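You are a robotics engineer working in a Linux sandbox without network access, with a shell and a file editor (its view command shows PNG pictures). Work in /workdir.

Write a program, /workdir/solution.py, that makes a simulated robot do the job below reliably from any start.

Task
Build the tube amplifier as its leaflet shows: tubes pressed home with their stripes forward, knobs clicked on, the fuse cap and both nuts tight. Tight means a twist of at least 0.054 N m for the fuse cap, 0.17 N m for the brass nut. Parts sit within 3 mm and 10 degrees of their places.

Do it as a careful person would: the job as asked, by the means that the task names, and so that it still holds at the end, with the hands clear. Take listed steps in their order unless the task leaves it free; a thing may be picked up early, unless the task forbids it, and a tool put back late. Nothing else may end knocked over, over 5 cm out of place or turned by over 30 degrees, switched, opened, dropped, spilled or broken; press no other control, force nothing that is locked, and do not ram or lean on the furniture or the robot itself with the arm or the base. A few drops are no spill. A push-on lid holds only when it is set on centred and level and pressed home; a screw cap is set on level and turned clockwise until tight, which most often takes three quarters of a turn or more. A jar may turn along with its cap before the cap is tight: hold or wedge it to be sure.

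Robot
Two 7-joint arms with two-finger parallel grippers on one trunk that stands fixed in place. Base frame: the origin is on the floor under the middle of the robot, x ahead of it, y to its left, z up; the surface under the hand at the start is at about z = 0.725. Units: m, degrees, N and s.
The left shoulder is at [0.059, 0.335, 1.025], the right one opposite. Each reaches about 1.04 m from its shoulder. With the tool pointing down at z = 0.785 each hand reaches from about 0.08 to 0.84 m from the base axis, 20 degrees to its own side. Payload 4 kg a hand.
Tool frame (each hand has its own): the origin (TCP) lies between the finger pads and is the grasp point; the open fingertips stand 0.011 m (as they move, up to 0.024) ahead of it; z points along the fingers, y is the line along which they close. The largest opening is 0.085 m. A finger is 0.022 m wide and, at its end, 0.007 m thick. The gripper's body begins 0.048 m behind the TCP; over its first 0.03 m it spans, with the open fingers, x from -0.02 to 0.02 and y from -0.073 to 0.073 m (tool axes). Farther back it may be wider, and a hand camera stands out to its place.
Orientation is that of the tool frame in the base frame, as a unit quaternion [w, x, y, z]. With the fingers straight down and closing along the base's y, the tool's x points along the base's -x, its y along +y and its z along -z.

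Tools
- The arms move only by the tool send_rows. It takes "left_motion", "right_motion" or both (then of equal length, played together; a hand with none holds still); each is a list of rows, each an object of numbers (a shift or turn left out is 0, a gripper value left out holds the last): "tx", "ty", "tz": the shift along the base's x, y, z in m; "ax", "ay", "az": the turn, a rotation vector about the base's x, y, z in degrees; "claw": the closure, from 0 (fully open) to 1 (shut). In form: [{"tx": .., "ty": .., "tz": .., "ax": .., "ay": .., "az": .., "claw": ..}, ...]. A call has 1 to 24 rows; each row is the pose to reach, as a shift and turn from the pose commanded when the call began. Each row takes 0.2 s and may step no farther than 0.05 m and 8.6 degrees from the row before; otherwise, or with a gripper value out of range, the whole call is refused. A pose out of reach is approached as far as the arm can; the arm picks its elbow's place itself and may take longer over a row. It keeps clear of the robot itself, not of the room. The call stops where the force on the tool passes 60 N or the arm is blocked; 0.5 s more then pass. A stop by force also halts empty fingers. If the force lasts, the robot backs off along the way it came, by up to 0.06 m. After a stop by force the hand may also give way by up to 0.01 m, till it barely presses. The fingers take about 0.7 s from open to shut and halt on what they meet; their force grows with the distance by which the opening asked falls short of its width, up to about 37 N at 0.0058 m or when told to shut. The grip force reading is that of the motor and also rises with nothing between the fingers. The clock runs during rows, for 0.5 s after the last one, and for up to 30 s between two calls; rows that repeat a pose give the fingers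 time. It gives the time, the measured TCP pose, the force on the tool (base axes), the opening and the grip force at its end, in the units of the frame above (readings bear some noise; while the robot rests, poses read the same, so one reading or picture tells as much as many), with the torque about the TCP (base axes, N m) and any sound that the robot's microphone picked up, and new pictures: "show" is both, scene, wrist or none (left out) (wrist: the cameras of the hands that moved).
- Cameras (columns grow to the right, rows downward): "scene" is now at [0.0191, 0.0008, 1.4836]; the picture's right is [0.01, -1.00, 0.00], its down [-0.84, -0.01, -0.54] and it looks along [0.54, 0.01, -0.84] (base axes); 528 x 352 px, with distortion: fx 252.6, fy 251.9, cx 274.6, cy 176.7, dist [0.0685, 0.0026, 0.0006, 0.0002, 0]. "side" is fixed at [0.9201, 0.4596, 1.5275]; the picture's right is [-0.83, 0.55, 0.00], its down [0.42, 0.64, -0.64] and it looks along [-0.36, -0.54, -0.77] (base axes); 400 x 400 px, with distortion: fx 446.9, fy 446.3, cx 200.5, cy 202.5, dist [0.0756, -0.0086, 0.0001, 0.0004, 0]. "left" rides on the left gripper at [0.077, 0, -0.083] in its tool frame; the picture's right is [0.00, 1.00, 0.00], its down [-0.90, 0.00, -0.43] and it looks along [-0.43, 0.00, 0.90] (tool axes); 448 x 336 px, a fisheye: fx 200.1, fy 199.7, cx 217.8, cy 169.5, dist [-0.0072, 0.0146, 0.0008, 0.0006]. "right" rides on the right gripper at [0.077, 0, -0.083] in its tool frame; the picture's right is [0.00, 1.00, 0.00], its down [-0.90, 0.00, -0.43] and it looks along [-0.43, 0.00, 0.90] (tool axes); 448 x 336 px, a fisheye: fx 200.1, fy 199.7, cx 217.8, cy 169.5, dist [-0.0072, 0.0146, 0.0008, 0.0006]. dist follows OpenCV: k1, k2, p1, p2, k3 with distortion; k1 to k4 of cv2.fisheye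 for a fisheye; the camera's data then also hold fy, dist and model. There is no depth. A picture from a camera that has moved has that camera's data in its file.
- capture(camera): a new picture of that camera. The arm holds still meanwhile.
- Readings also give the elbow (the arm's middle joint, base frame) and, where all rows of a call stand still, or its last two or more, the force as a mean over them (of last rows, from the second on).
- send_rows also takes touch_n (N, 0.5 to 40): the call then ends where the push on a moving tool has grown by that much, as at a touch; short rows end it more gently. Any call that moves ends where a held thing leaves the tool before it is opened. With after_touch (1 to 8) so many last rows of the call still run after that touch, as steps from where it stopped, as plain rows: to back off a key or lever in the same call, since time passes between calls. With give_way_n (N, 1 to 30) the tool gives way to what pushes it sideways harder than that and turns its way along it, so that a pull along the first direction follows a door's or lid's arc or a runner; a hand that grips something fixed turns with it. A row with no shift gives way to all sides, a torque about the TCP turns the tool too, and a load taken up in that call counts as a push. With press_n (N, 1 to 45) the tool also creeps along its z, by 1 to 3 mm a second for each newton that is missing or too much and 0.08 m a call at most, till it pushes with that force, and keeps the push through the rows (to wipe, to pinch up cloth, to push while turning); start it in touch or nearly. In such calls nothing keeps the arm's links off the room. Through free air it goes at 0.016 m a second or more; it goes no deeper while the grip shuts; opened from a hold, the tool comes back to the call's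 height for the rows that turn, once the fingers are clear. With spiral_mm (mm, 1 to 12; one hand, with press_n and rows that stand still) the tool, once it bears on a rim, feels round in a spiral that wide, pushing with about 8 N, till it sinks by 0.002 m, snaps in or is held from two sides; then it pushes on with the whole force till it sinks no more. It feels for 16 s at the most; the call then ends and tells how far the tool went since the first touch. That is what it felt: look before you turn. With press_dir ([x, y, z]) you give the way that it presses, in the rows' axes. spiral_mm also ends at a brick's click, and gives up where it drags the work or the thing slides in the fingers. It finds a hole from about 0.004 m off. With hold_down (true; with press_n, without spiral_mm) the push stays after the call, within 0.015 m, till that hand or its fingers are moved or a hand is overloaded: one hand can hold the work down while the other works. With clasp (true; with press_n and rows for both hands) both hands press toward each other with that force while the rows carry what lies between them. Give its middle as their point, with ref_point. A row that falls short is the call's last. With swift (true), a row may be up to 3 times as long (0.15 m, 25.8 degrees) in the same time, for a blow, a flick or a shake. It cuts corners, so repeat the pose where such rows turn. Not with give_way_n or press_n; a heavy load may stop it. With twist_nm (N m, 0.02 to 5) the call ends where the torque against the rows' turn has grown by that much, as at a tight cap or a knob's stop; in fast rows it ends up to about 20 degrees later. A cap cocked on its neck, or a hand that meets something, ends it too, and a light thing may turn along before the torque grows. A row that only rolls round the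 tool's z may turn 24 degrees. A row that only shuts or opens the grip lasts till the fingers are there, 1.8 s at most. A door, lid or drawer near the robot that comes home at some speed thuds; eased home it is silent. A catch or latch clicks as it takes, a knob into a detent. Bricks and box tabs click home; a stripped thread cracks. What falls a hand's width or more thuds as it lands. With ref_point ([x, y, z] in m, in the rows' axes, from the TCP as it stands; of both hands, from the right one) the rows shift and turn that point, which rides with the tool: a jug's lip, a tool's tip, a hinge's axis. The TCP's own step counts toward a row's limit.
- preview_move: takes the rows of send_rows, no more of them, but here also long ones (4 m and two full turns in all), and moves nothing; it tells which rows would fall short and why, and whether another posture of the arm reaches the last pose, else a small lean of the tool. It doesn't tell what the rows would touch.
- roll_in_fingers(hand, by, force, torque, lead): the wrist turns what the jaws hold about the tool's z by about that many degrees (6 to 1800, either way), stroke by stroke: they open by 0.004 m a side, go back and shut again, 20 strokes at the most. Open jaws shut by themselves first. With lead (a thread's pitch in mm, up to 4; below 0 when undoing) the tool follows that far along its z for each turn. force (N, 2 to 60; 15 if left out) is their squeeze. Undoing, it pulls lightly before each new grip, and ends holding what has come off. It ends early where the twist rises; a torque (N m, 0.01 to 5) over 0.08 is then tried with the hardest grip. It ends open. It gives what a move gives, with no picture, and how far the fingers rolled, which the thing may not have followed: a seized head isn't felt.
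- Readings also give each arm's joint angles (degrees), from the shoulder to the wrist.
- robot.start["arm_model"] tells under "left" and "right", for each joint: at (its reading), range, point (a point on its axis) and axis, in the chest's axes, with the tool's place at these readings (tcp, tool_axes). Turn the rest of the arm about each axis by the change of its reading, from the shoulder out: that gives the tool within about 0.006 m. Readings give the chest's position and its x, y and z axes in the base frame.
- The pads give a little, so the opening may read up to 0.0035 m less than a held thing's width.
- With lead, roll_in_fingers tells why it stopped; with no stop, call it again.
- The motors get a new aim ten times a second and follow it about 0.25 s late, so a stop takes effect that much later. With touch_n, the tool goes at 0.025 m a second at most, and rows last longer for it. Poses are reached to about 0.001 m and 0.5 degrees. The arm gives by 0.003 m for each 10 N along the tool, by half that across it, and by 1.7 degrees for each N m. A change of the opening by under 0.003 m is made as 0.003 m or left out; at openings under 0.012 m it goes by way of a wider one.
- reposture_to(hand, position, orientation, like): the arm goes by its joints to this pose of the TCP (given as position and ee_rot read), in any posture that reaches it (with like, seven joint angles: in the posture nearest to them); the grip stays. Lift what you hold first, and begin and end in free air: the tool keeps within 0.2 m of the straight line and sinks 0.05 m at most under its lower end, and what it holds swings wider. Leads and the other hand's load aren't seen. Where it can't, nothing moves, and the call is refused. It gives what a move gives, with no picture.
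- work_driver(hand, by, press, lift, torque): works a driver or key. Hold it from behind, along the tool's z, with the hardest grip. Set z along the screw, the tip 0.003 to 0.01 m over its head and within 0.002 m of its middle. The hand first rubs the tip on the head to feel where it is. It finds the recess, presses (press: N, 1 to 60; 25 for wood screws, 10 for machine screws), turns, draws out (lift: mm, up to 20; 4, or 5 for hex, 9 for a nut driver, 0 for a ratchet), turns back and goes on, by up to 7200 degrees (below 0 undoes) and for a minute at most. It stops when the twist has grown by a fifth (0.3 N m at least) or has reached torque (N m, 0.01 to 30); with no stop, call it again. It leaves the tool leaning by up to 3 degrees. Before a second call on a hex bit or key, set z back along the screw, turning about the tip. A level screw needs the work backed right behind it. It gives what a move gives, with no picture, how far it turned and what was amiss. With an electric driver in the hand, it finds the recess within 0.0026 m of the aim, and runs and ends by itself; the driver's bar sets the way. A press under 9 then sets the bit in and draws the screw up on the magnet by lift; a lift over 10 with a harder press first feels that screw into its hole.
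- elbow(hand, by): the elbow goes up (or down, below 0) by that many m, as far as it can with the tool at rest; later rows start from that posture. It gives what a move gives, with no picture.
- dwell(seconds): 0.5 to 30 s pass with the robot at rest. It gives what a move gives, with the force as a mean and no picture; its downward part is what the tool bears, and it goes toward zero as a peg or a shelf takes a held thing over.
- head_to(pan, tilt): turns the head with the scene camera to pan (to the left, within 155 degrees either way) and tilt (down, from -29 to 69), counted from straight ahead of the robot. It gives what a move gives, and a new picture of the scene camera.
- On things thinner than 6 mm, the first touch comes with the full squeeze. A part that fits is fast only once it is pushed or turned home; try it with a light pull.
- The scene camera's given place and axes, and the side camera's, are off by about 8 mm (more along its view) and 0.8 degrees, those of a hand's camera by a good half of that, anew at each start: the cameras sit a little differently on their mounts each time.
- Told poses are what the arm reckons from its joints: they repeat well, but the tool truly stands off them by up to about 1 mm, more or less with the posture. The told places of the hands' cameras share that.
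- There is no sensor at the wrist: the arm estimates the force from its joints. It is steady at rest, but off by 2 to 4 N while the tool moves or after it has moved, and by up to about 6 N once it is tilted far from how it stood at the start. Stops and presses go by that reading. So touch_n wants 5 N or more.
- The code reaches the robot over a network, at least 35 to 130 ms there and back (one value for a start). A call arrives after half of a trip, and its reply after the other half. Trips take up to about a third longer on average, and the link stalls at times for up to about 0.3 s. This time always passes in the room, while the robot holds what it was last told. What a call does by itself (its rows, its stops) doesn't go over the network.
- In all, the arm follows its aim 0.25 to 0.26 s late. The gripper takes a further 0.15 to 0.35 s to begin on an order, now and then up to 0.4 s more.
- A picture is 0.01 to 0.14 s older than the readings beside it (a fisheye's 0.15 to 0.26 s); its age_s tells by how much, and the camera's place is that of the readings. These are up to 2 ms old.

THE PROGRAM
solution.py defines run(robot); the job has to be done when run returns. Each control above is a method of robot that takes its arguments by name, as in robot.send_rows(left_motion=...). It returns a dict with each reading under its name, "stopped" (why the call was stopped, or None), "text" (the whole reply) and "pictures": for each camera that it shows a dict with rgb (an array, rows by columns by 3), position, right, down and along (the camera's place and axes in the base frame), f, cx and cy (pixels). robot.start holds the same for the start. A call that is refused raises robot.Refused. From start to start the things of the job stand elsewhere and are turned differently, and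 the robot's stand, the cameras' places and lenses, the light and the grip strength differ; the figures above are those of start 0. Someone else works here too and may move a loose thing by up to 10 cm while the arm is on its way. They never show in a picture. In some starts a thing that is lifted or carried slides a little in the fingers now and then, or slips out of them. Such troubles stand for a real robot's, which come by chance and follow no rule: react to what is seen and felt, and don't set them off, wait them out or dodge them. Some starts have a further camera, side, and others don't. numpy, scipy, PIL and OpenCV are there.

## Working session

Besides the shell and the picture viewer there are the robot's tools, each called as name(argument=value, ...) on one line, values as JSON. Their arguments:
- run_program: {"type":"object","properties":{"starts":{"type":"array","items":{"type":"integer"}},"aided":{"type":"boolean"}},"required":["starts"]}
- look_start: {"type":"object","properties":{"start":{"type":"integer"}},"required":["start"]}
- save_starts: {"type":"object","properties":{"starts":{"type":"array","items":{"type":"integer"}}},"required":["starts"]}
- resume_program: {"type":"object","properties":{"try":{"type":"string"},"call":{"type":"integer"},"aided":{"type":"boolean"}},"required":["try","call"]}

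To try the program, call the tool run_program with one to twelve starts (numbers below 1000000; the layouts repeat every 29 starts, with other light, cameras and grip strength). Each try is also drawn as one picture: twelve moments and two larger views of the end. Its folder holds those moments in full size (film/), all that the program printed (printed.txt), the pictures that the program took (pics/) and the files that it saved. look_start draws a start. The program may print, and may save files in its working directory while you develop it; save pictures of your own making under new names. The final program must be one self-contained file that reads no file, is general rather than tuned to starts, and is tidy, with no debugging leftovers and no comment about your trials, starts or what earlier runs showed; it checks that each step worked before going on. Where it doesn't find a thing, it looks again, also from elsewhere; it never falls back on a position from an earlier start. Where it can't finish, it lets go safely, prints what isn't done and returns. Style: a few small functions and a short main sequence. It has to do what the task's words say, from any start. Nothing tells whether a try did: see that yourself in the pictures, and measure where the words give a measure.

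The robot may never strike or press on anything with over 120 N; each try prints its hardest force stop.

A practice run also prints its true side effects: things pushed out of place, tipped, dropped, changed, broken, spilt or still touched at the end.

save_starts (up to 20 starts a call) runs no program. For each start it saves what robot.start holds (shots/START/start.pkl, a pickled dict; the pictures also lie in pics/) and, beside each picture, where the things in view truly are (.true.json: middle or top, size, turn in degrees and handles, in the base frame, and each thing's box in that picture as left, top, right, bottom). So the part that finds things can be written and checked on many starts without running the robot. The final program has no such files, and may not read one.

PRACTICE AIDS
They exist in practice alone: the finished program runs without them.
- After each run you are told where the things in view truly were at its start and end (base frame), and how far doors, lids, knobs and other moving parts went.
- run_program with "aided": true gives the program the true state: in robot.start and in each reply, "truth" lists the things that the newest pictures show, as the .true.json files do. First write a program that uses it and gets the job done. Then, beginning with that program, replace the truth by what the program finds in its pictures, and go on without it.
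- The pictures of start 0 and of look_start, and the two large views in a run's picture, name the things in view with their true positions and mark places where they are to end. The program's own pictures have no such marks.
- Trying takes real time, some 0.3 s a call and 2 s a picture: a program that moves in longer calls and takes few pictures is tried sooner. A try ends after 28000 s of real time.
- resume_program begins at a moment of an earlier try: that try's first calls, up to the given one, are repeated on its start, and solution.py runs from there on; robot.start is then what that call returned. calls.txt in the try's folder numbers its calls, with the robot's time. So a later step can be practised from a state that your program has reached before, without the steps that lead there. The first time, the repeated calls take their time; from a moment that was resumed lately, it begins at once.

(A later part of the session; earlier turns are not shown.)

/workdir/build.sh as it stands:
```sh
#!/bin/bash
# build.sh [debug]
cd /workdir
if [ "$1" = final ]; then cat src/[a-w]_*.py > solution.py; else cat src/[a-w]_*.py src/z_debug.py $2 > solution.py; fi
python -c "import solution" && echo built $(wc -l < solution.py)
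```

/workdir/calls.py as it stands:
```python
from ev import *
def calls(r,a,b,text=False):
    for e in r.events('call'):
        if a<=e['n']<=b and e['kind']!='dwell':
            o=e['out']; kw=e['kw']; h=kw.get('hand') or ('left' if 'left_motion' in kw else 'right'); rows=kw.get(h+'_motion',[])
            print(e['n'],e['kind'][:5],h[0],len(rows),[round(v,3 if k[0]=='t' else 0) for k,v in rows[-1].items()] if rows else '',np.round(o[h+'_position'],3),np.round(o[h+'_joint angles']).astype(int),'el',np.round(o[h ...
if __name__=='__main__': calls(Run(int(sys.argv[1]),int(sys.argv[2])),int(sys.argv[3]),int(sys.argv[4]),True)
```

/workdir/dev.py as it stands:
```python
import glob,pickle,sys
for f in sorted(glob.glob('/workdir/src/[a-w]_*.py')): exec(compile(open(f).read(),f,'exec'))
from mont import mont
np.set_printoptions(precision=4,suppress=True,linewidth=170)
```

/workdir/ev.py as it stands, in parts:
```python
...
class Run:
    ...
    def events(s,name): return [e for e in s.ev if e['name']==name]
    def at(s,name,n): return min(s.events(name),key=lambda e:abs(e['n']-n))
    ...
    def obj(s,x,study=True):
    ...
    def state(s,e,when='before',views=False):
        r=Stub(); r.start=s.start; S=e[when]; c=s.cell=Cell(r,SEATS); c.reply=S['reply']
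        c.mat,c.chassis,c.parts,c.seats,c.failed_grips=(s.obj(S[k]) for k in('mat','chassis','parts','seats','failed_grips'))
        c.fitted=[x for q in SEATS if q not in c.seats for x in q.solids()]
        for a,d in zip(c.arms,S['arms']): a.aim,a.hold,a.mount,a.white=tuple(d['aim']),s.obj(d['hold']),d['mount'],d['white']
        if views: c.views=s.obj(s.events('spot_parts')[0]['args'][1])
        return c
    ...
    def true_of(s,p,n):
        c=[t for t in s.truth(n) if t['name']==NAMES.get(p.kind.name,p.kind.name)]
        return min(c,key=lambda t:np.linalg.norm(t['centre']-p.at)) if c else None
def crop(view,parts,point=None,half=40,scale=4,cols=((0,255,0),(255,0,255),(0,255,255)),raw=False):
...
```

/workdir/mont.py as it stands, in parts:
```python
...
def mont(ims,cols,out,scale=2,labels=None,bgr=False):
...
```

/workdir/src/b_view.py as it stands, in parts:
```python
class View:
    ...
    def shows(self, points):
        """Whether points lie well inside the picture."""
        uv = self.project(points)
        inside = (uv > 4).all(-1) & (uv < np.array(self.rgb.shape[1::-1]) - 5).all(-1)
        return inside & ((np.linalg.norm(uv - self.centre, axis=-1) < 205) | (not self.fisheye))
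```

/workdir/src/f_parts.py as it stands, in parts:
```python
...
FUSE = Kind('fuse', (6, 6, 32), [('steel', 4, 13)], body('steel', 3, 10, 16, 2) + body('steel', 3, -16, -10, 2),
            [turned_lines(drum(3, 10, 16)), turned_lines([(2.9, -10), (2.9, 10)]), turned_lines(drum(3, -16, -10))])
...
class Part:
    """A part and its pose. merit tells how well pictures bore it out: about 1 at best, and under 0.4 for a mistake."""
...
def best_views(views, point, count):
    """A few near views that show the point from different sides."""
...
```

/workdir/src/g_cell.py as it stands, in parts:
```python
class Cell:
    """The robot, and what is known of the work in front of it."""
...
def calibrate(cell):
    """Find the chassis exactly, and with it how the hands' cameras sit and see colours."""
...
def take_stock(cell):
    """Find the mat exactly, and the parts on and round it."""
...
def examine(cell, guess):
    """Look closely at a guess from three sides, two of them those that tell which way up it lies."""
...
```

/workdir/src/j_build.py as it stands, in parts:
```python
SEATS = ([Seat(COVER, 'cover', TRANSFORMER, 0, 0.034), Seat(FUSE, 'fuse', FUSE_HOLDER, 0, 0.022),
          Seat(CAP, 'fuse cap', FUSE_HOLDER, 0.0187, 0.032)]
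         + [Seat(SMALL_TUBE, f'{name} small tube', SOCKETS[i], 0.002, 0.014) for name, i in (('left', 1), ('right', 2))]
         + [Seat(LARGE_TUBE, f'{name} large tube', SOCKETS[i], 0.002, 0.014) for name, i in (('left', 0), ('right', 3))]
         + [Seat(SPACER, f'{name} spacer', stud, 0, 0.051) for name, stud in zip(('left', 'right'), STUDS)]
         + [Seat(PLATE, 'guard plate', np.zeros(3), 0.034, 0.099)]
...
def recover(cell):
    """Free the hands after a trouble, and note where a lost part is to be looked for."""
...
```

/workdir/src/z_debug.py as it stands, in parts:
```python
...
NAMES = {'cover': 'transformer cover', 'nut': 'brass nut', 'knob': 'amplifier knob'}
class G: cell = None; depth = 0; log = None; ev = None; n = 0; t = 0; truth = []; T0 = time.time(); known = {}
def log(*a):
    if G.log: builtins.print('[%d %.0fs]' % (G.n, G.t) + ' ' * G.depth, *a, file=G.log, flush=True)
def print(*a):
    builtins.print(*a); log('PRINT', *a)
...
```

```bash
cd /workdir; cat > src/x_all.py <<'E'

def _run(robot):
    cell = Cell(robot, SEATS); calibrate(cell); take_stock(cell)
    kinds = {NAMES.get(s.kind.name, s.kind.name): s.kind for s in SEATS}; todo = []
    for t in robot.start['truth'] + G.truth:
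        if t['name'] in kinds and t['name'] != 'guard plate' and all(np.linalg.norm(np.subtract(t['centre'], c)) > 0.01 for c, _ in todo): todo.append((t['centre'], kinds[t['name']]))
    if not any(k is FUSE for _, k in todo): todo += [(p.at, FUSE) for p in cell.parts if p.kind is FUSE]
    for c, kind in sorted(todo, key=lambda p: p[0][1]):
        near = [p for p in cell.parts if p.kind is kind and np.linalg.norm(p.at - c) < 0.012]
        if not near:
            log('MISSED', kind.name, c); near = [Part(kind, np.array(c), np.eye(3), 1)]; cell.parts += near
        try: examine(cell, near[0])
        except Trouble as e: print(e); recover(cell)
E
./build.sh debug src/x_all.py
```

```text
built 1945
```

run_program(starts=[13,16,5,8,20,2,7,21,23,28], aided=true)

```text
start 13: the program ran to its end; ended at 456 s after 252 calls; force stops 0; side effects: none; picture: runs/022_start13/film.png
truly, at the start (base frame, m): amplifier chassis middle [0.563, 0.002, 0.778], turned -90.0 degrees; transformer cover middle [0.488, 0.244, 0.755], turned -118.0 degrees; guard plate middle [0.703, 0.002, 0.749], turned -90.0 degrees; spacer middle [0.516, -0.231, 0.752], turned -157.0 degrees; spacer middle [0.456, -0.255, 0.742], turned -174.0 degrees; large tube middle [0.713, 0.245, 0.787], turned -90.0 degrees; large tube middle [0.713, 0.181, 0.787], turned -90.0 degrees; small tube middle [0.622, 0.183, 0.776], turned 13.0 degrees; small tube middle [0.528, 0.336, 0.741], turned -62.0 degrees; brass nut middle [0.564, -0.172, 0.741], turned -22.0 degrees; brass nut middle [0.603, -0.281, 0.731], turned -103.0 degrees; amplifier knob middle [0.518, -0.166, 0.743], turned -33.0 degrees; amplifier knob middle [0.456, -0.195, 0.738], turned 19.0 degrees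; amplifier knob middle [0.515, -0.279, 0.738], turned -64.0 degrees; fuse cap middle [0.665, -0.252, 0.745], turned -52.0 degrees; folded orange t-shirt middle [0.593, -0.441, 0.756], turned -89.0 degrees
truly, at the end (base frame, m): amplifier chassis middle [0.563, 0.002, 0.778], turned -90.0 degrees; transformer cover middle [0.488, 0.244, 0.755], turned -118.0 degrees; fuse middle [0.713, -0.238, 0.751], turned -90.0 degrees; guard plate middle [0.703, 0.002, 0.749], turned -90.0 degrees; spacer middle [0.516, -0.231, 0.752], turned -157.0 degrees; spacer middle [0.456, -0.255, 0.742], turned -174.0 degrees; large tube middle [0.713, 0.245, 0.787], turned -90.0 degrees; large tube middle [0.713, 0.181, 0.787], turned -90.0 degrees; small tube middle [0.622, 0.183, 0.776], turned 13.0 degrees; small tube middle [0.528, 0.336, 0.741], turned -62.0 degrees; brass nut middle [0.564, -0.172, 0.741], turned -22.0 degrees; brass nut middle [0.603, -0.281, 0.731], turned -103.0 degrees; amplifier knob middle [0.518, -0.166, 0.743], turned -33.0 degrees; amplifier knob middle [0.456, -0.195, 0.738], turned 19.0 degrees; amplifier knob middle [0.515, -0.279, 0.738], turned -65.0 degrees; fuse cap middle [0.665, -0.252, 0.745], turned -52.0 degrees
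t 456 calls 252 real 743 cpu 119

start 16: the program ran to its end; ended at 448 s after 244 calls; force stops 0; side effects: none; picture: runs/022_start16/film.png
truly, at the start (base frame, m): amplifier chassis middle [0.613, 0.002, 0.778], turned -90.0 degrees; transformer cover middle [0.479, 0.189, 0.746], turned -91.0 degrees; guard plate middle [0.753, 0.002, 0.749], turned -90.0 degrees; spacer middle [0.697, -0.169, 0.752], turned 138.0 degrees; spacer middle [0.681, -0.222, 0.752], turned 20.0 degrees; large tube middle [0.737, 0.332, 0.743], turned 83.0 degrees; large tube middle [0.651, 0.308, 0.743], turned 45.0 degrees; small tube middle [0.498, 0.262, 0.745], turned -143.0 degrees; small tube middle [0.566, 0.259, 0.75], turned 110.0 degrees; brass nut middle [0.723, -0.225, 0.741], turned -84.0 degrees; brass nut middle [0.636, -0.2, 0.741], turned 22.0 degrees; amplifier knob middle [0.548, -0.283, 0.733], turned 138.0 degrees; amplifier knob middle [0.54, -0.195, 0.743], turned -165.0 degrees; amplifier knob middle [0.583, -0.174, 0.743], turned 165.0 degrees; fuse cap middle [0.742, -0.164, 0.745], turned 145.0 degrees; orange t-shirt middle [0.679, 0.433, 0.752], its own corners (two of the hem, then the upper outer ends) [[0.663, 0.364, 0.726], [0.568, 0.499, 0.732], [0.705, 0.51, 0.727], [0.692, 0.431, 0.726]], the middle of its top edge [0.706, 0.496, 0.731], 20% lying open
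truly, at the end (base frame, m): amplifier chassis middle [0.613, 0.002, 0.778], turned -90.0 degrees; transformer cover middle [0.479, 0.189, 0.746], turned -91.0 degrees; fuse middle [0.763, -0.238, 0.751], turned -90.0 degrees; guard plate middle [0.753, 0.002, 0.749], turned -90.0 degrees; spacer middle [0.697, -0.169, 0.752], turned 138.0 degrees; spacer middle [0.681, -0.222, 0.752], turned 20.0 degrees; large tube middle [0.737, 0.332, 0.743], turned 83.0 degrees; large tube middle [0.651, 0.308, 0.743], turned 45.0 degrees; small tube middle [0.498, 0.262, 0.745], turned -143.0 degrees; small tube middle [0.566, 0.259, 0.75], turned 110.0 degrees; brass nut middle [0.723, -0.225, 0.741], turned -84.0 degrees; brass nut middle [0.636, -0.2, 0.741], turned 22.0 degrees; amplifier knob middle [0.548, -0.283, 0.733], turned 138.0 degrees; amplifier knob middle [0.54, -0.195, 0.743], turned -165.0 degrees; amplifier knob middle [0.583, -0.174, 0.743], turned 165.0 degrees; fuse cap middle [0.742, -0.164, 0.745], turned 145.0 degrees
t 448 calls 244 real 735 cpu 110

start 5: the program ran to its end; ended at 470 s after 248 calls; force stops 0; side effects: none; picture: runs/022_start5/film.png
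truly, at the start (base frame, m): amplifier chassis middle [0.563, -0.048, 0.778], turned -90.0 degrees; transformer cover middle [0.5, 0.203, 0.755], turned 91.0 degrees; fuse middle [0.713, -0.288, 0.751], turned -90.0 degrees; guard plate middle [0.703, -0.048, 0.749], turned -90.0 degrees; spacer middle [0.457, -0.142, 0.742], turned 177.0 degrees; spacer middle [0.672, -0.341, 0.732], turned -179.0 degrees; large tube middle [0.713, 0.195, 0.787], turned -90.0 degrees; large tube middle [0.713, 0.131, 0.787], turned -90.0 degrees; small tube middle [0.643, 0.256, 0.74], turned 73.0 degrees; small tube middle [0.556, 0.123, 0.75], turned 103.0 degrees; brass nut middle [0.667, -0.229, 0.741], turned 48.0 degrees; brass nut middle [0.555, -0.331, 0.731], turned -177.0 degrees; amplifier knob middle [0.608, -0.215, 0.743], turned -29.0 degrees; amplifier knob middle [0.487, -0.364, 0.733], turned 8.0 degrees; amplifier knob middle [0.585, -0.267, 0.743], turned -71.0 degrees; fuse cap middle [0.713, -0.228, 0.745], turned -90.0 degrees
truly, at the end (base frame, m): amplifier chassis middle [0.563, -0.048, 0.778], turned -90.0 degrees; transformer cover middle [0.5, 0.203, 0.755], turned 91.0 degrees; fuse middle [0.713, -0.288, 0.751], turned -90.0 degrees; guard plate middle [0.703, -0.048, 0.749], turned -90.0 degrees; spacer middle [0.457, -0.142, 0.742], turned 177.0 degrees; spacer middle [0.672, -0.341, 0.732], turned -179.0 degrees; large tube middle [0.713, 0.195, 0.787], turned -90.0 degrees; large tube middle [0.713, 0.131, 0.787], turned -90.0 degrees; small tube middle [0.643, 0.256, 0.74], turned 73.0 degrees; small tube middle [0.556, 0.123, 0.75], turned 103.0 degrees; brass nut middle [0.667, -0.229, 0.741], turned 48.0 degrees; brass nut middle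 [0.555, -0.331, 0.731], turned -177.0 degrees; amplifier knob middle [0.608, -0.215, 0.743], turned -28.0 degrees; amplifier knob middle [0.487, -0.364, 0.733], turned 8.0 degrees; amplifier knob middle [0.666, -0.286, 0.743], turned -79.0 degrees; fuse cap middle [0.713, -0.228, 0.745], turned -90.0 degrees
t 470 calls 248 real 777 cpu 132

start 8: the program ran to its end; ended at 454 s after 255 calls; force stops 0; side effects: none; picture: runs/022_start8/film.png
truly, at the start (base frame, m): amplifier chassis middle [0.497, -0.118, 0.776], turned 2.0 degrees; transformer cover middle [0.487, 0.143, 0.755], turned -131.0 degrees; guard plate middle [0.703, -0.048, 0.749], turned -90.0 degrees; spacer middle [0.735, -0.33, 0.742], turned 38.0 degrees; spacer middle [0.757, -0.185, 0.742], turned 173.0 degrees; large tube middle [0.495, 0.042, 0.754], turned 77.0 degrees; large tube middle [0.539, 0.28, 0.744], turned -69.0 degrees; small tube middle [0.567, 0.068, 0.75], turned -118.0 degrees; small tube middle [0.677, 0.247, 0.74], turned 58.0 degrees; brass nut middle [0.583, -0.228, 0.741], turned -13.0 degrees; brass nut middle [0.622, -0.285, 0.741], turned 73.0 degrees; amplifier knob middle [0.5, -0.264, 0.743], turned 145.0 degrees; amplifier knob middle [0.488, -0.341, 0.737], turned -171.0 degrees; amplifier knob middle [0.663, -0.278, 0.743], turned -174.0 degrees; fuse cap middle [0.77, -0.271, 0.735], turned -87.0 degrees; folded orange t-shirt middle [0.593, -0.491, 0.756], turned -89.0 degrees
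truly, at the end (base frame, m): amplifier chassis middle [0.497, -0.118, 0.776], turned 2.0 degrees; transformer cover middle [0.487, 0.143, 0.755], turned -131.0 degrees; fuse middle [0.713, -0.288, 0.751], turned -90.0 degrees; guard plate middle [0.703, -0.048, 0.749], turned -90.0 degrees; spacer middle [0.735, -0.33, 0.742], turned 38.0 degrees; spacer middle [0.757, -0.185, 0.742], turned 173.0 degrees; large tube middle [0.495, 0.042, 0.754], turned 77.0 degrees; large tube middle [0.539, 0.28, 0.744], turned -69.0 degrees; small tube middle [0.567, 0.068, 0.75], turned -118.0 degrees; small tube middle [0.677, 0.247, 0.74], turned 58.0 degrees; brass nut middle [0.583, -0.228, 0.741], turned -13.0 degrees; brass nut middle [0.622, -0.285, 0.741], turned 73.0 degrees; amplifier knob middle [0.5, -0.264, 0.743], turned 145.0 degrees; amplifier knob middle [0.488, -0.341, 0.737], turned -171.0 degrees; amplifier knob middle [0.663, -0.278, 0.743], turned -174.0 degrees; fuse cap middle [0.77, -0.271, 0.735], turned -87.0 degrees
t 454 calls 255 real 760 cpu 112

start 20: the program ran to its end; ended at 460 s after 255 calls; force stops 0; side effects: none; picture: runs/022_start20/film.png
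truly, at the start (base frame, m): amplifier chassis middle [0.505, -0.008, 0.774], turned -25.0 degrees; transformer cover middle [0.54, 0.199, 0.755], turned -86.0 degrees; guard plate middle [0.753, 0.002, 0.749], turned -90.0 degrees; spacer middle [0.675, -0.238, 0.752], turned -140.0 degrees; spacer middle [0.75, -0.158, 0.752], turned -145.0 degrees; large tube middle [0.847, 0.253, 0.743], turned -43.0 degrees; large tube middle [0.628, 0.207, 0.753], turned -145.0 degrees; small tube middle [0.719, 0.325, 0.74], turned 79.0 degrees; small tube middle [0.62, 0.304, 0.74], turned 84.0 degrees; brass nut middle [0.759, -0.203, 0.741], turned -145.0 degrees; brass nut middle [0.615, -0.236, 0.741], turned -53.0 degrees; amplifier knob middle [0.503, -0.236, 0.733], turned 2.0 degrees; amplifier knob middle [0.693, -0.091, 0.743], turned -54.0 degrees; amplifier knob middle [0.545, -0.281, 0.737], turned 130.0 degrees; fuse cap middle [0.722, -0.282, 0.735], turned -169.0 degrees; orange t-shirt middle [0.679, 0.433, 0.752], its own corners (two of the hem, then the upper outer ends) [[0.663, 0.364, 0.726], [0.568, 0.499, 0.732], [0.705, 0.51, 0.727], [0.692, 0.431, 0.726]], the middle of its top edge [0.706, 0.496, 0.731], 20% lying open
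truly, at the end (base frame, m): amplifier chassis middle [0.505, -0.008, 0.774], turned -25.0 degrees; transformer cover middle [0.54, 0.199, 0.755], turned -86.0 degrees; fuse middle [0.763, -0.238, 0.751], turned -90.0 degrees; guard plate middle [0.753, 0.002, 0.749], turned -90.0 degrees; spacer middle [0.675, -0.238, 0.752], turned -140.0 degrees; spacer middle [0.75, -0.158, 0.752], turned -145.0 degrees; large tube middle [0.847, 0.253, 0.743], turned -43.0 degrees; large tube middle [0.628, 0.207, 0.753], turned -145.0 degrees; small tube middle [0.719, 0.325, 0.74], turned 79.0 degrees; small tube middle [0.62, 0.304, 0.74], turned 84.0 degrees; brass nut middle [0.759, -0.203, 0.741], turned -145.0 degrees; brass nut middle [0.615, -0.236, 0.741], turned -53.0 degrees; amplifier knob middle [0.503, -0.236, 0.733], turned 2.0 degrees; amplifier knob middle [0.693, -0.091, 0.743], turned -54.0 degrees; amplifier knob middle [0.545, -0.281, 0.737], turned 130.0 degrees; fuse cap middle [0.722, -0.282, 0.735], turned -169.0 degrees
t 459 calls 255 real 771 cpu 112

start 2: the program ran to its end; ended at 28 s after 13 calls; force stops 0; side effects: none; picture: runs/022_start2/film.png
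truly, at the start (base frame, m): amplifier chassis middle [0.486, 0.026, 0.776], turned 17.0 degrees; transformer cover middle [0.522, 0.217, 0.755], turned -91.0 degrees; guard plate middle [0.703, 0.002, 0.749], turned -90.0 degrees; spacer middle [0.688, -0.181, 0.752], turned -84.0 degrees; spacer middle [0.586, -0.231, 0.752], turned 110.0 degrees; large tube middle [0.713, 0.245, 0.787], turned -90.0 degrees; large tube middle [0.569, 0.182, 0.774], turned -77.0 degrees; small tube middle [0.424, 0.222, 0.74], turned 163.0 degrees; small tube middle [0.585, 0.255, 0.75], turned -17.0 degrees; brass nut middle [0.579, -0.144, 0.741], turned -18.0 degrees; brass nut middle [0.613, -0.185, 0.741], turned 168.0 degrees; amplifier knob middle [0.564, -0.289, 0.737], turned 135.0 degrees; amplifier knob middle [0.529, -0.252, 0.743], turned 141.0 degrees; amplifier knob middle [0.45, -0.233, 0.737], turned -86.0 degrees; fuse cap middle [0.637, -0.137, 0.745], turned -104.0 degrees; green work mat middle [0.608, 0.002, 0.738], turned -90.0 degrees
truly, at the end (base frame, m): amplifier chassis middle [0.486, 0.026, 0.776], turned 17.0 degrees; transformer cover middle [0.522, 0.217, 0.755], turned -91.0 degrees; fuse middle [0.713, -0.238, 0.751], turned -90.0 degrees; guard plate middle [0.703, 0.002, 0.749], turned -90.0 degrees; spacer middle [0.688, -0.181, 0.752], turned -84.0 degrees; spacer middle [0.586, -0.231, 0.752], turned 110.0 degrees; large tube middle [0.713, 0.245, 0.787], turned -90.0 degrees; large tube middle [0.569, 0.182, 0.774], turned -77.0 degrees; small tube middle [0.424, 0.222, 0.74], turned 163.0 degrees; small tube middle [0.585, 0.255, 0.75], turned -17.0 degrees; brass nut middle [0.579, -0.144, 0.741], turned -18.0 degrees; brass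 nut middle [0.613, -0.185, 0.741], turned 168.0 degrees; amplifier knob middle [0.564, -0.289, 0.737], turned 135.0 degrees; amplifier knob middle [0.529, -0.252, 0.743], turned 141.0 degrees; amplifier knob middle [0.45, -0.233, 0.737], turned -86.0 degrees; fuse cap middle [0.637, -0.137, 0.745], turned -104.0 degrees
n.py", line 1082, in calibrate
    shots, mounts = view_chassis(cell, cell.arms), [arm.mount for arm in cell.arms]
                    ~~~~~~~~~~~~^^^^^^^^^^^^^^^^^
  File "solution.py", line 1049, in view_chassis
    if go_look(arm, cell.chassis[0] + aside * heading(azimuth + 90), 0.21, azimuth=azimuth, slant=slant):
       ~~~~~~~^^^^^^^^^^^^^^^^^^^^^^^^^^^^^^^^^^^^^^^^^^^^^^^^^^^^^^^^^^^^^^^^^^^^^^^^^^^^^^^^^^^^^^^^^^
  File "solution.py", line 1010, in go_look
    travel(arm, *pose)
    ~~~~~~^^^^^^^^^^^^
  File "solution.py", line 574, in travel
    raise Trouble(f'the {arm.name} hand did not get to {at.round(3)}')
<run_path>.Trouble: the left hand did not get to [ 0.494 -0.005  0.878]

t 28 calls 13 real 26 cpu 3

start 7: the program ran to its end; ended at 446 s after 246 calls; force stops 0; side effects: none; picture: runs/022_start7/film.png
truly, at the start (base frame, m): amplifier chassis middle [0.45, -0.031, 0.774], turned -159.0 degrees; transformer cover middle [0.555, 0.138, 0.755], turned -10.0 degrees; guard plate middle [0.703, -0.048, 0.749], turned -90.0 degrees; spacer middle [0.756, -0.177, 0.742], turned -87.0 degrees; spacer middle [0.46, -0.296, 0.742], turned -97.0 degrees; large tube middle [0.315, 0.222, 0.744], turned 166.0 degrees; large tube middle [0.675, 0.25, 0.743], turned 105.0 degrees; small tube middle [0.571, 0.273, 0.741], turned -129.0 degrees; small tube middle [0.77, 0.148, 0.76], turned -99.0 degrees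; brass nut middle [0.743, -0.325, 0.737], turned 137.0 degrees; brass nut middle [0.676, -0.274, 0.741], turned -5.0 degrees; amplifier knob middle [0.555, -0.228, 0.743], turned -179.0 degrees; amplifier knob middle [0.502, -0.227, 0.743], turned 9.0 degrees; amplifier knob middle [0.665, -0.231, 0.743], turned -141.0 degrees; fuse cap middle [0.573, -0.306, 0.745], turned 71.0 degrees; green work mat middle [0.608, -0.048, 0.738], turned -90.0 degrees
truly, at the end (base frame, m): amplifier chassis middle [0.45, -0.031, 0.774], turned -159.0 degrees; transformer cover middle [0.555, 0.138, 0.755], turned -10.0 degrees; fuse middle [0.713, -0.288, 0.751], turned -90.0 degrees; guard plate middle [0.703, -0.048, 0.749], turned -90.0 degrees; spacer middle [0.756, -0.177, 0.742], turned -87.0 degrees; spacer middle [0.46, -0.296, 0.742], turned -97.0 degrees; large tube middle [0.315, 0.222, 0.744], turned 166.0 degrees; large tube middle [0.675, 0.25, 0.743], turned 105.0 degrees; small tube middle [0.571, 0.273, 0.741], turned -129.0 degrees; small tube middle [0.77, 0.148, 0.76], turned -98.0 degrees; brass nut middle [0.743, -0.325, 0.737], turned 139.0 degrees; brass nut middle [0.676, -0.274, 0.741], turned -5.0 degrees; amplifier knob middle [0.555, -0.228, 0.743], turned -179.0 degrees; amplifier knob middle [0.502, -0.227, 0.743], turned 9.0 degrees; amplifier knob middle [0.665, -0.231, 0.743], turned -141.0 degrees; fuse cap middle [0.573, -0.306, 0.745], turned 71.0 degrees
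t 446 calls 246 real 756 cpu 110

start 21: the program ran to its end; ended at 475 s after 268 calls; force stops 1, the hardest at 60 N; side effects: none; picture: runs/022_start21/film.png
truly, at the start (base frame, m): amplifier chassis middle [0.542, 0.007, 0.776], turned 13.0 degrees; transformer cover middle [0.535, 0.29, 0.75], turned 9.0 degrees; guard plate middle [0.753, 0.002, 0.749], turned -90.0 degrees; spacer middle [0.699, -0.287, 0.732], turned -5.0 degrees; spacer middle [0.627, -0.292, 0.732], turned 3.0 degrees; large tube middle [0.763, 0.245, 0.787], turned -90.0 degrees; large tube middle [0.815, 0.17, 0.744], turned -4.0 degrees; small tube middle [0.693, 0.294, 0.74], turned 74.0 degrees; small tube middle [0.678, 0.181, 0.776], turned -90.0 degrees; brass nut middle [0.672, -0.21, 0.741], turned 132.0 degrees; brass nut middle [0.622, -0.126, 0.741], turned -147.0 degrees; amplifier knob middle [0.599, -0.196, 0.743], turned 147.0 degrees; amplifier knob middle [0.696, -0.122, 0.743], turned -91.0 degrees; amplifier knob middle [0.57, -0.135, 0.743], turned 42.0 degrees; fuse cap middle [0.774, -0.28, 0.735], turned 1.0 degrees; folded orange t-shirt middle [0.643, -0.441, 0.756], turned -89.0 degrees
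truly, at the end (base frame, m): amplifier chassis middle [0.542, 0.007, 0.776], turned 13.0 degrees; transformer cover middle [0.535, 0.29, 0.75], turned 9.0 degrees; fuse middle [0.763, -0.238, 0.751], turned -90.0 degrees; guard plate middle [0.753, 0.002, 0.749], turned -90.0 degrees; spacer middle [0.699, -0.287, 0.732], turned -5.0 degrees; spacer middle [0.627, -0.292, 0.732], turned 3.0 degrees; large tube middle [0.71, 0.191, 0.77], turned -65.0 degrees; large tube middle [0.815, 0.169, 0.743], turned -5.0 degrees; small tube middle [0.693, 0.294, 0.74], turned 74.0 degrees; small tube middle [0.723, 0.145, 0.755], turned 88.0 degrees; brass nut middle [0.672, -0.21, 0.741], turned 132.0 degrees; brass nut middle [0.622, -0.126, 0.741], turned -147.0 degrees; amplifier knob middle [0.599, -0.196, 0.743], turned 147.0 degrees; amplifier knob middle [0.696, -0.122, 0.743], turned -91.0 degrees; amplifier knob middle [0.57, -0.135, 0.743], turned 42.0 degrees; fuse cap middle [0.774, -0.28, 0.735], turned 1.0 degrees
the left hand did not get to [0.724 0.249 0.812]
t 475 calls 268 real 798 cpu 124

start 23: the program ran to its end; ended at 491 s after 251 calls; force stops 0; side effects: none; picture: runs/022_start23/film.png
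truly, at the start (base frame, m): amplifier chassis middle [0.483, -0.107, 0.775], turned 11.0 degrees; transformer cover middle [0.564, 0.097, 0.755], turned 109.0 degrees; guard plate middle [0.704, -0.097, 0.749], turned -90.0 degrees; spacer middle [0.597, -0.242, 0.752], turned 161.0 degrees; spacer middle [0.766, -0.181, 0.737], turned 1.0 degrees; large tube middle [0.714, 0.146, 0.787], turned -90.0 degrees; large tube middle [0.714, 0.082, 0.787], turned -90.0 degrees; small tube middle [0.629, 0.146, 0.776], turned -90.0 degrees; small tube middle [0.451, 0.149, 0.746], turned 139.0 degrees; brass nut middle [0.646, 0.022, 0.741], turned -89.0 degrees; brass nut middle [0.613, -0.378, 0.736], turned 139.0 degrees; amplifier knob middle [0.51, -0.253, 0.743], turned 110.0 degrees; amplifier knob middle [0.515, -0.307, 0.743], turned 172.0 degrees; amplifier knob middle [0.654, -0.312, 0.743], turned -162.0 degrees; fuse cap middle [0.661, -0.356, 0.745], turned -137.0 degrees; green work mat middle [0.609, -0.097, 0.738], turned -90.0 degrees
truly, at the end (base frame, m): amplifier chassis middle [0.483, -0.107, 0.775], turned 11.0 degrees; transformer cover middle [0.564, 0.097, 0.755], turned 109.0 degrees; fuse middle [0.713, -0.337, 0.751], turned -90.0 degrees; guard plate middle [0.704, -0.097, 0.749], turned -90.0 degrees; spacer middle [0.597, -0.242, 0.752], turned 161.0 degrees; spacer middle [0.766, -0.181, 0.737], turned 1.0 degrees; large tube middle [0.714, 0.146, 0.787], turned -90.0 degrees; large tube middle [0.714, 0.082, 0.787], turned -90.0 degrees; small tube middle [0.629, 0.146, 0.776], turned -90.0 degrees; small tube middle [0.451, 0.149, 0.746], turned 139.0 degrees; brass nut middle [0.646, 0.022, 0.741], turned -89.0 degrees;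 brass nut middle [0.613, -0.378, 0.736], turned 139.0 degrees; amplifier knob middle [0.51, -0.253, 0.743], turned 110.0 degrees; amplifier knob middle [0.515, -0.307, 0.743], turned 172.0 degrees; amplifier knob middle [0.667, -0.255, 0.743], turned 162.0 degrees; fuse cap middle [0.661, -0.356, 0.745], turned -137.0 degrees
t 491 calls 251 real 791 cpu 123

start 28: the program ran to its end; ended at 476 s after 256 calls; force stops 0; side effects: none; picture: runs/022_start28/film.png
truly, at the start (base frame, m): amplifier chassis middle [0.474, -0.145, 0.775], turned -163.0 degrees; transformer cover middle [0.528, 0.116, 0.755], turned 104.0 degrees; fuse middle [0.713, -0.388, 0.751], turned -90.0 degrees; guard plate middle [0.703, -0.148, 0.749], turned -90.0 degrees; spacer middle [0.668, -0.357, 0.752], turned -121.0 degrees; spacer middle [0.458, -0.341, 0.742], turned -49.0 degrees; large tube middle [0.776, 0.081, 0.747], turned -85.0 degrees; large tube middle [0.713, 0.031, 0.787], turned -90.0 degrees; small tube middle [0.571, 0.039, 0.75], turned -53.0 degrees; small tube middle [0.507, 0.02, 0.75], turned 9.0 degrees; brass nut middle [0.622, -0.301, 0.741], turned -47.0 degrees; brass nut middle [0.617, -0.425, 0.737], turned -108.0 degrees; amplifier knob middle [0.454, -0.423, 0.733], turned 18.0 degrees; amplifier knob middle [0.588, -0.377, 0.743], turned -7.0 degrees; amplifier knob middle [0.747, -0.407, 0.743], turned 104.0 degrees; fuse cap middle [0.506, -0.414, 0.745], turned 142.0 degrees
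truly, at the end (base frame, m): amplifier chassis middle [0.474, -0.145, 0.775], turned -163.0 degrees; transformer cover middle [0.528, 0.116, 0.755], turned 104.0 degrees; fuse middle [0.713, -0.388, 0.751], turned -90.0 degrees; guard plate middle [0.703, -0.148, 0.749], turned -90.0 degrees; spacer middle [0.668, -0.357, 0.752], turned -121.0 degrees; spacer middle [0.458, -0.341, 0.742], turned -49.0 degrees; large tube middle [0.776, 0.081, 0.747], turned -84.0 degrees; large tube middle [0.714, 0.029, 0.787], turned -101.0 degrees; small tube middle [0.571, 0.039, 0.751], turned -53.0 degrees; small tube middle [0.507, 0.02, 0.751], turned 8.0 degrees; brass nut middle [0.622, -0.301, 0.741], turned -47.0 degrees; brass nut middle [0.617, -0.425, 0.737], turned -107.0 degrees; amplifier knob middle [0.454, -0.423, 0.733], turned 18.0 degrees; amplifier knob middle [0.534, -0.297, 0.743], turned 5.0 degrees; amplifier knob middle [0.747, -0.407, 0.743], turned 104.0 degrees; fuse cap middle [0.506, -0.414, 0.745], turned 142.0 degrees
t 476 calls 256 real 785 cpu 125
```

```bash
cd /workdir; grep -h MISSED runs/022_*/log.txt | cut -d' ' -f3- | tr '\n' ';'; echo; for d in runs/022_*; do grep -H "< refit" $d/log.txt | sed 's/runs.022_start//; s/.log.txt://; s/cpu [0-9.]*//; s/yaw.*//' ; done | python -c "
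import sys,re,numpy as np
for l in sys.stdin:
    m=re.search(r'<(\w[\w ]*) \[.*m ([\d.-]+)>\s+err (\[.*\]) tilt (\d+)/(\d+)',l)
    if not m: print(l.strip()); continue
    e=np.array(eval(m[3])); dt=abs(int(m[4])-int(m[5]))
    if m[1] in('nut','spacer','fuse'): dt=min(dt,abs(180-int(m[4])-int(m[5])))
    if np.abs(e).max()>1.7 or dt>6 or float(m[2])<0.62: print(l.strip())
"; python calls.py 22 2 8 13; grep -B8 -A3 "! exam" runs/022_start21/log.txt | cut -c1-200
```

```text
MISSED spacer [0.456, -0.255, 0.742];MISSED spacer [0.516, -0.231, 0.752];MISSED large tube [0.713, 0.245, 0.787];MISSED spacer [0.681, -0.222, 0.752];MISSED spacer [0.697, -0.169, 0.752];MISSED knob [0.545, -0.281, 0.737];MISSED spacer [0.675, -0.238, 0.752];MISSED spacer [0.75, -0.158, 0.752];MISSED spacer [0.627, -0.292, 0.732];MISSED fuse cap [0.774, -0.28, 0.735];MISSED large tube [0.763, 0.245, 0.787];MISSED spacer [0.597, -0.242, 0.752];MISSED spacer [0.766, -0.181, 0.737];MISSED large tube [0.714, 0.082, 0.787];MISSED large tube [0.714, 0.146, 0.787];MISSED spacer [0.668, -0.357, 0.752];MISSED large tube [0.713, 0.031, 0.787];MISSED large tube [0.713, 0.195, 0.787];MISSED spacer [0.756, -0.177, 0.742];MISSED spacer [0.757, -0.185, 0.742];
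13[148 285s]  < refit <fuse [712.1, -236.0, 750.2] tilt 9 m 0.38>  err [-0.9, 2.0, -0.8] tilt 9/0
13[205 378s]  < refit <large tube [713.9, 179.7, 784.8] tilt 1 m 0.54>  err [0.9, -1.3, -2.2] tilt 1/0
13[240 432s]  < refit <large tube [712.3, 238.4, 784.2] tilt 6 m 0.34>  err [-0.7, -6.6, -2.8] tilt 6/0
16[109 224s]  < refit <fuse [762.2, -236.3, 750.5] tilt 6 m 0.48>  err [-0.8, 1.7, -0.5] tilt 6/0
16[200 377s]  < refit <cover [477.2, 189.7, 744.2] tilt 87 m 1.14>  err [-1.8, 0.7, -1.8] tilt 87/90
20[141 271s]  < refit <fuse [760.4, -235.1, 750.7] tilt 8 m 0.64>  err [-2.6, 2.9, -0.3] tilt 8/0
21[107 212s]  < refit <spacer [628.5, -295.4, 739.3] tilt 13 m 0.35>  err [1.5, -3.4, 7.3] tilt 13/90
21[120 233s]  < refit <spacer [700.6, -286.4, 732.6] tilt 86 m 0.56>  err [1.6, 0.6, 0.6] tilt 86/90
21[142 266s]  < refit <fuse [763.1, -234.8, 750.2] tilt 10 m 0.48>  err [0.1, 3.2, -0.8] tilt 10/0
21[223 395s]  < refit <small tube [721.6, 182.3, 755.4] tilt 100 m 0.49>  err [0.6, 1.3, -11.6] tilt 100/92
21[243 431s]  < refit <large tube [752.5, 221.2, 753.4] tilt 85 m 0.14>  err [42.5, 30.2, -16.6] tilt 85/90
21[256 457s]  < refit <cover [535.9, 289.4, 748.1] tilt 16 m 0.96>  err [0.9, -0.6, -1.9] tilt 16/15
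23[129 268s]  < refit <fuse [712.5, -334.7, 750.1] tilt 11 m 0.41>  err [-0.5, 2.3, -0.9] tilt 11/0
23[141 291s]  < refit <knob [650.5, -302.1, 746.9] tilt 87 m 0.05>  err [-16.5, -47.1, 3.9] tilt 87/0
23[184 368s]  < refit <spacer [763.5, -182.4, 734.8] tilt 86 m 0.74>  err [-2.5, -1.4, -2.2] tilt 86/73
23[207 410s]  < refit <large tube [716.6, 80.1, 784.7] tilt 178 m 0.41>  err [2.6, -1.9, -2.3] tilt 178/0
23[219 438s]  < refit <cover [563.4, 96.7, 752.8] tilt 90 m 1.31>  err [-0.6, -0.3, -2.2] tilt 90/0
23[229 455s]  < refit <large tube [713.9, 145.4, 787.1] tilt 1 m 0.60>  err [-0.1, -0.6, 0.1] tilt 1/0
28[155 302s]  < refit <fuse [712.2, -385.0, 751.1] tilt 11 m 0.51>  err [-0.8, 3.0, 0.1] tilt 11/0
28[167 319s]  < refit <knob [584.3, -370.8, 746.8] tilt 92 m 0.11>  err [50.3, -73.8, 3.8] tilt 92/0
28[224 416s]  < refit <large tube [715.8, 28.4, 783.9] tilt 178 m 0.44>  err [2.8, -2.6, -3.1] tilt 178/0
28[256 476s]  < refit <cover [528.8, 116.3, 752.9] tilt 93 m 1.28>  err [0.8, 0.3, -2.1] tilt 93/0
5[136 267s]  < refit <fuse [711.7, -285.9, 750.7] tilt 10 m 0.46>  err [-1.3, 2.1, -0.3] tilt 10/0
5[148 288s]  < refit <fuse cap [584.6, -281.7, 745.2] tilt 2 m 0.05>  err [-128.4, -53.7, 0.2] tilt 2/0
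5[215 402s]  < refit <large tube [715.6, 128.8, 785.8] tilt 178 m 0.40>  err [2.6, -2.2, -1.2] tilt 178/0
5[226 427s]  < refit <large tube [714.3, 195.0, 786.5] tilt 178 m 0.40>  err [1.3, 0.0, -0.5] tilt 178/0
7[132 254s]  < refit <fuse [713.5, -289.8, 750.7] tilt 3 m 0.55>  err [0.5, -1.8, -0.3] tilt 3/0
8[126 248s]  < refit <fuse [713.6, -289.4, 750.8] tilt 8 m 0.66>  err [0.6, -1.4, -0.2] tilt 8/0
8[137 265s]  < refit <nut [621.8, -284.6, 740.8] tilt 7 m 1.07>  err [-0.2, 0.4, -0.2] tilt 7/0
8[186 342s]  < refit <nut [582.5, -227.7, 741.1] tilt 8 m 1.01>  err [-0.5, 0.3, 0.1] tilt 8/0
8 elbow l 0  [0.49  0.099 0.924] [174 -40 126  90  34  67  73] el [0.33 0.34 1.35] 
9 send_ l 4 [0.003, -0.103, -0.046, -0.0, 0.0, -22.0] [0.496 0.037 0.898] [175 -66  92  84  66  90  62] el [0.44 0.35 1.2 ] 
10 elbow l 0  [0.496 0.037 0.898] [175 -66  92  84  66  90  62] el [0.44 0.35 1.2 ] 
11 send_ l 4 [-0.003, -0.042, -0.02, 0.0, 0.0, -9.0] [0.496 0.037 0.898] [175 -66  92  84  66  90  62] el [0.44 0.35 1.2 ] 
12 elbow l 0  [0.496 0.037 0.898] [175 -65  93  84  65  89  62] el [0.44 0.35 1.21] 
13 send_ l 4 [-0.003, -0.042, -0.02, 0.0, 0.0, -9.0] [0.498 0.037 0.898] [175 -65  93  84  65  89  62] el [0.44 0.35 1.2 ] 
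[213 379s] > examine  <small tube [678.3, 180.8, 776.7] tilt 1 m 0.44>
[223 395s]  > refit  <small tube [678.3, 180.8, 776.7] tilt 1 m 0.44> (v217 v220 v223)
[223 395s]  < refit <small tube [721.6, 182.3, 755.4] tilt 100 m 0.49> cpu 1.2 err [0.6, 1.3, -11.6] tilt 100/92 yaw -112/-112.0
[223 395s]  > spot_parts  (v217 v220 v223) (small tube) [0.678, 0.181, 0.777] (0.130 0.130) 4
[223 395s]  < spot_parts  cpu 4.7 
[223 395s] < examine (<small tube [721.6, 182.3, 755.4] tilt 100 m 0.49> (v217 v220 v223)) cpu 7.2 
[223 395s] > examine  <small tube [724.1, 180.3, 756.9] tilt 72 m 0.53>
[232 415s]     . l {} [714.6, 254.0, 780.4] F [-0.7, -0.1, -2.3] T [-0.4, -0.19, -0.05] w 0.0853 row 3 (left hand): the force on the tool passed its limit at 60 N (the readings are from a 
[232 415s] ! examine Trouble('the left hand did not get to [0.724 0.249 0.812]')
[232 415s] PRINT the left hand did not get to [0.724 0.249 0.812]
[232 415s] > recover 
[233 416s] < recover  cpu 0.0 
```

```bash
cd /workdir; cat > t1.py <<'E'
from ev import *
ims=[];lab=[]
for s,n in((13,240),(23,207),(5,215)):
    r=Run(22,s); e=r.at('refit',n); r.state(e); vs=r.obj(e['args'][2],0); p=r.obj(e['result']); t=r.true_of(p,n); q=Part(p.kind,np.array(t['centre']),np.eye(3))
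    ims+=[crop(v,[q],half=60,scale=3) for v in vs]; lab+=[s]*3
mont(ims,3,'v/a.png',1,lab)
E
python t1.py
```

```text
(no output)
```

View /workdir/v/a.png

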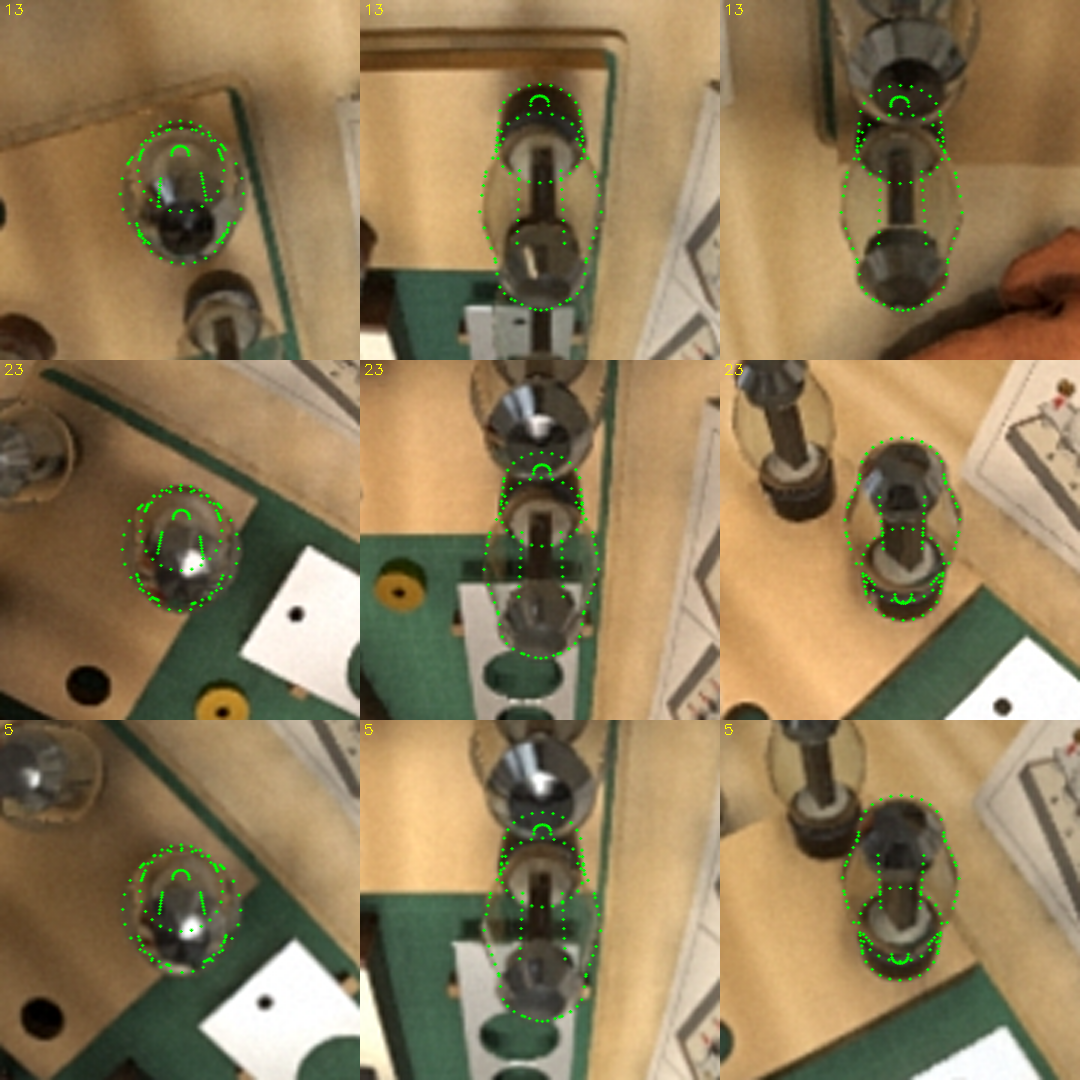

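```bash
cd /workdir; cat > t1.py <<'E'
from ev import *
ims=[];lab=[]
for s,c in((13,[0.456,-0.255,0.742]),(16,[0.681,-0.222,0.752]),(20,[0.75,-0.158,0.752]),(8,[0.757,-0.185,0.742]),(21,[0.627,-0.292,0.732]),(23,[0.766,-0.181,0.737]),(21,[0.678,0.181,0.776])):
    r=Run(22,s); e=r.events('spot_parts')[0]; r.state(e); c=np.array(c); vs=[v for v in r.obj(e['args'][1],0) if v.shows(c) and np.linalg.norm(v.told_at-c)<0.36]
    vs=r.obj([x for x in e['args'][1] if x[1] in [v.id for v in vs]]); vs=best_views(vs,c,3); vs+=vs[-1:]*(3-len(vs))
    e=min(r.events('refit'),key=lambda e:np.linalg.norm(e['args'][1][2]-c)); vs+=r.obj(e['args'][2],0)
    big=c[1]>0
    ims+=[crop(v,[],c,half=50 if big else 25,scale=1.5 if big else 3) for v in vs]; lab+=[s]*6
mont(ims,6,'v/a.png',1,lab)
E
python t1.py
```

```text
(no output)
```

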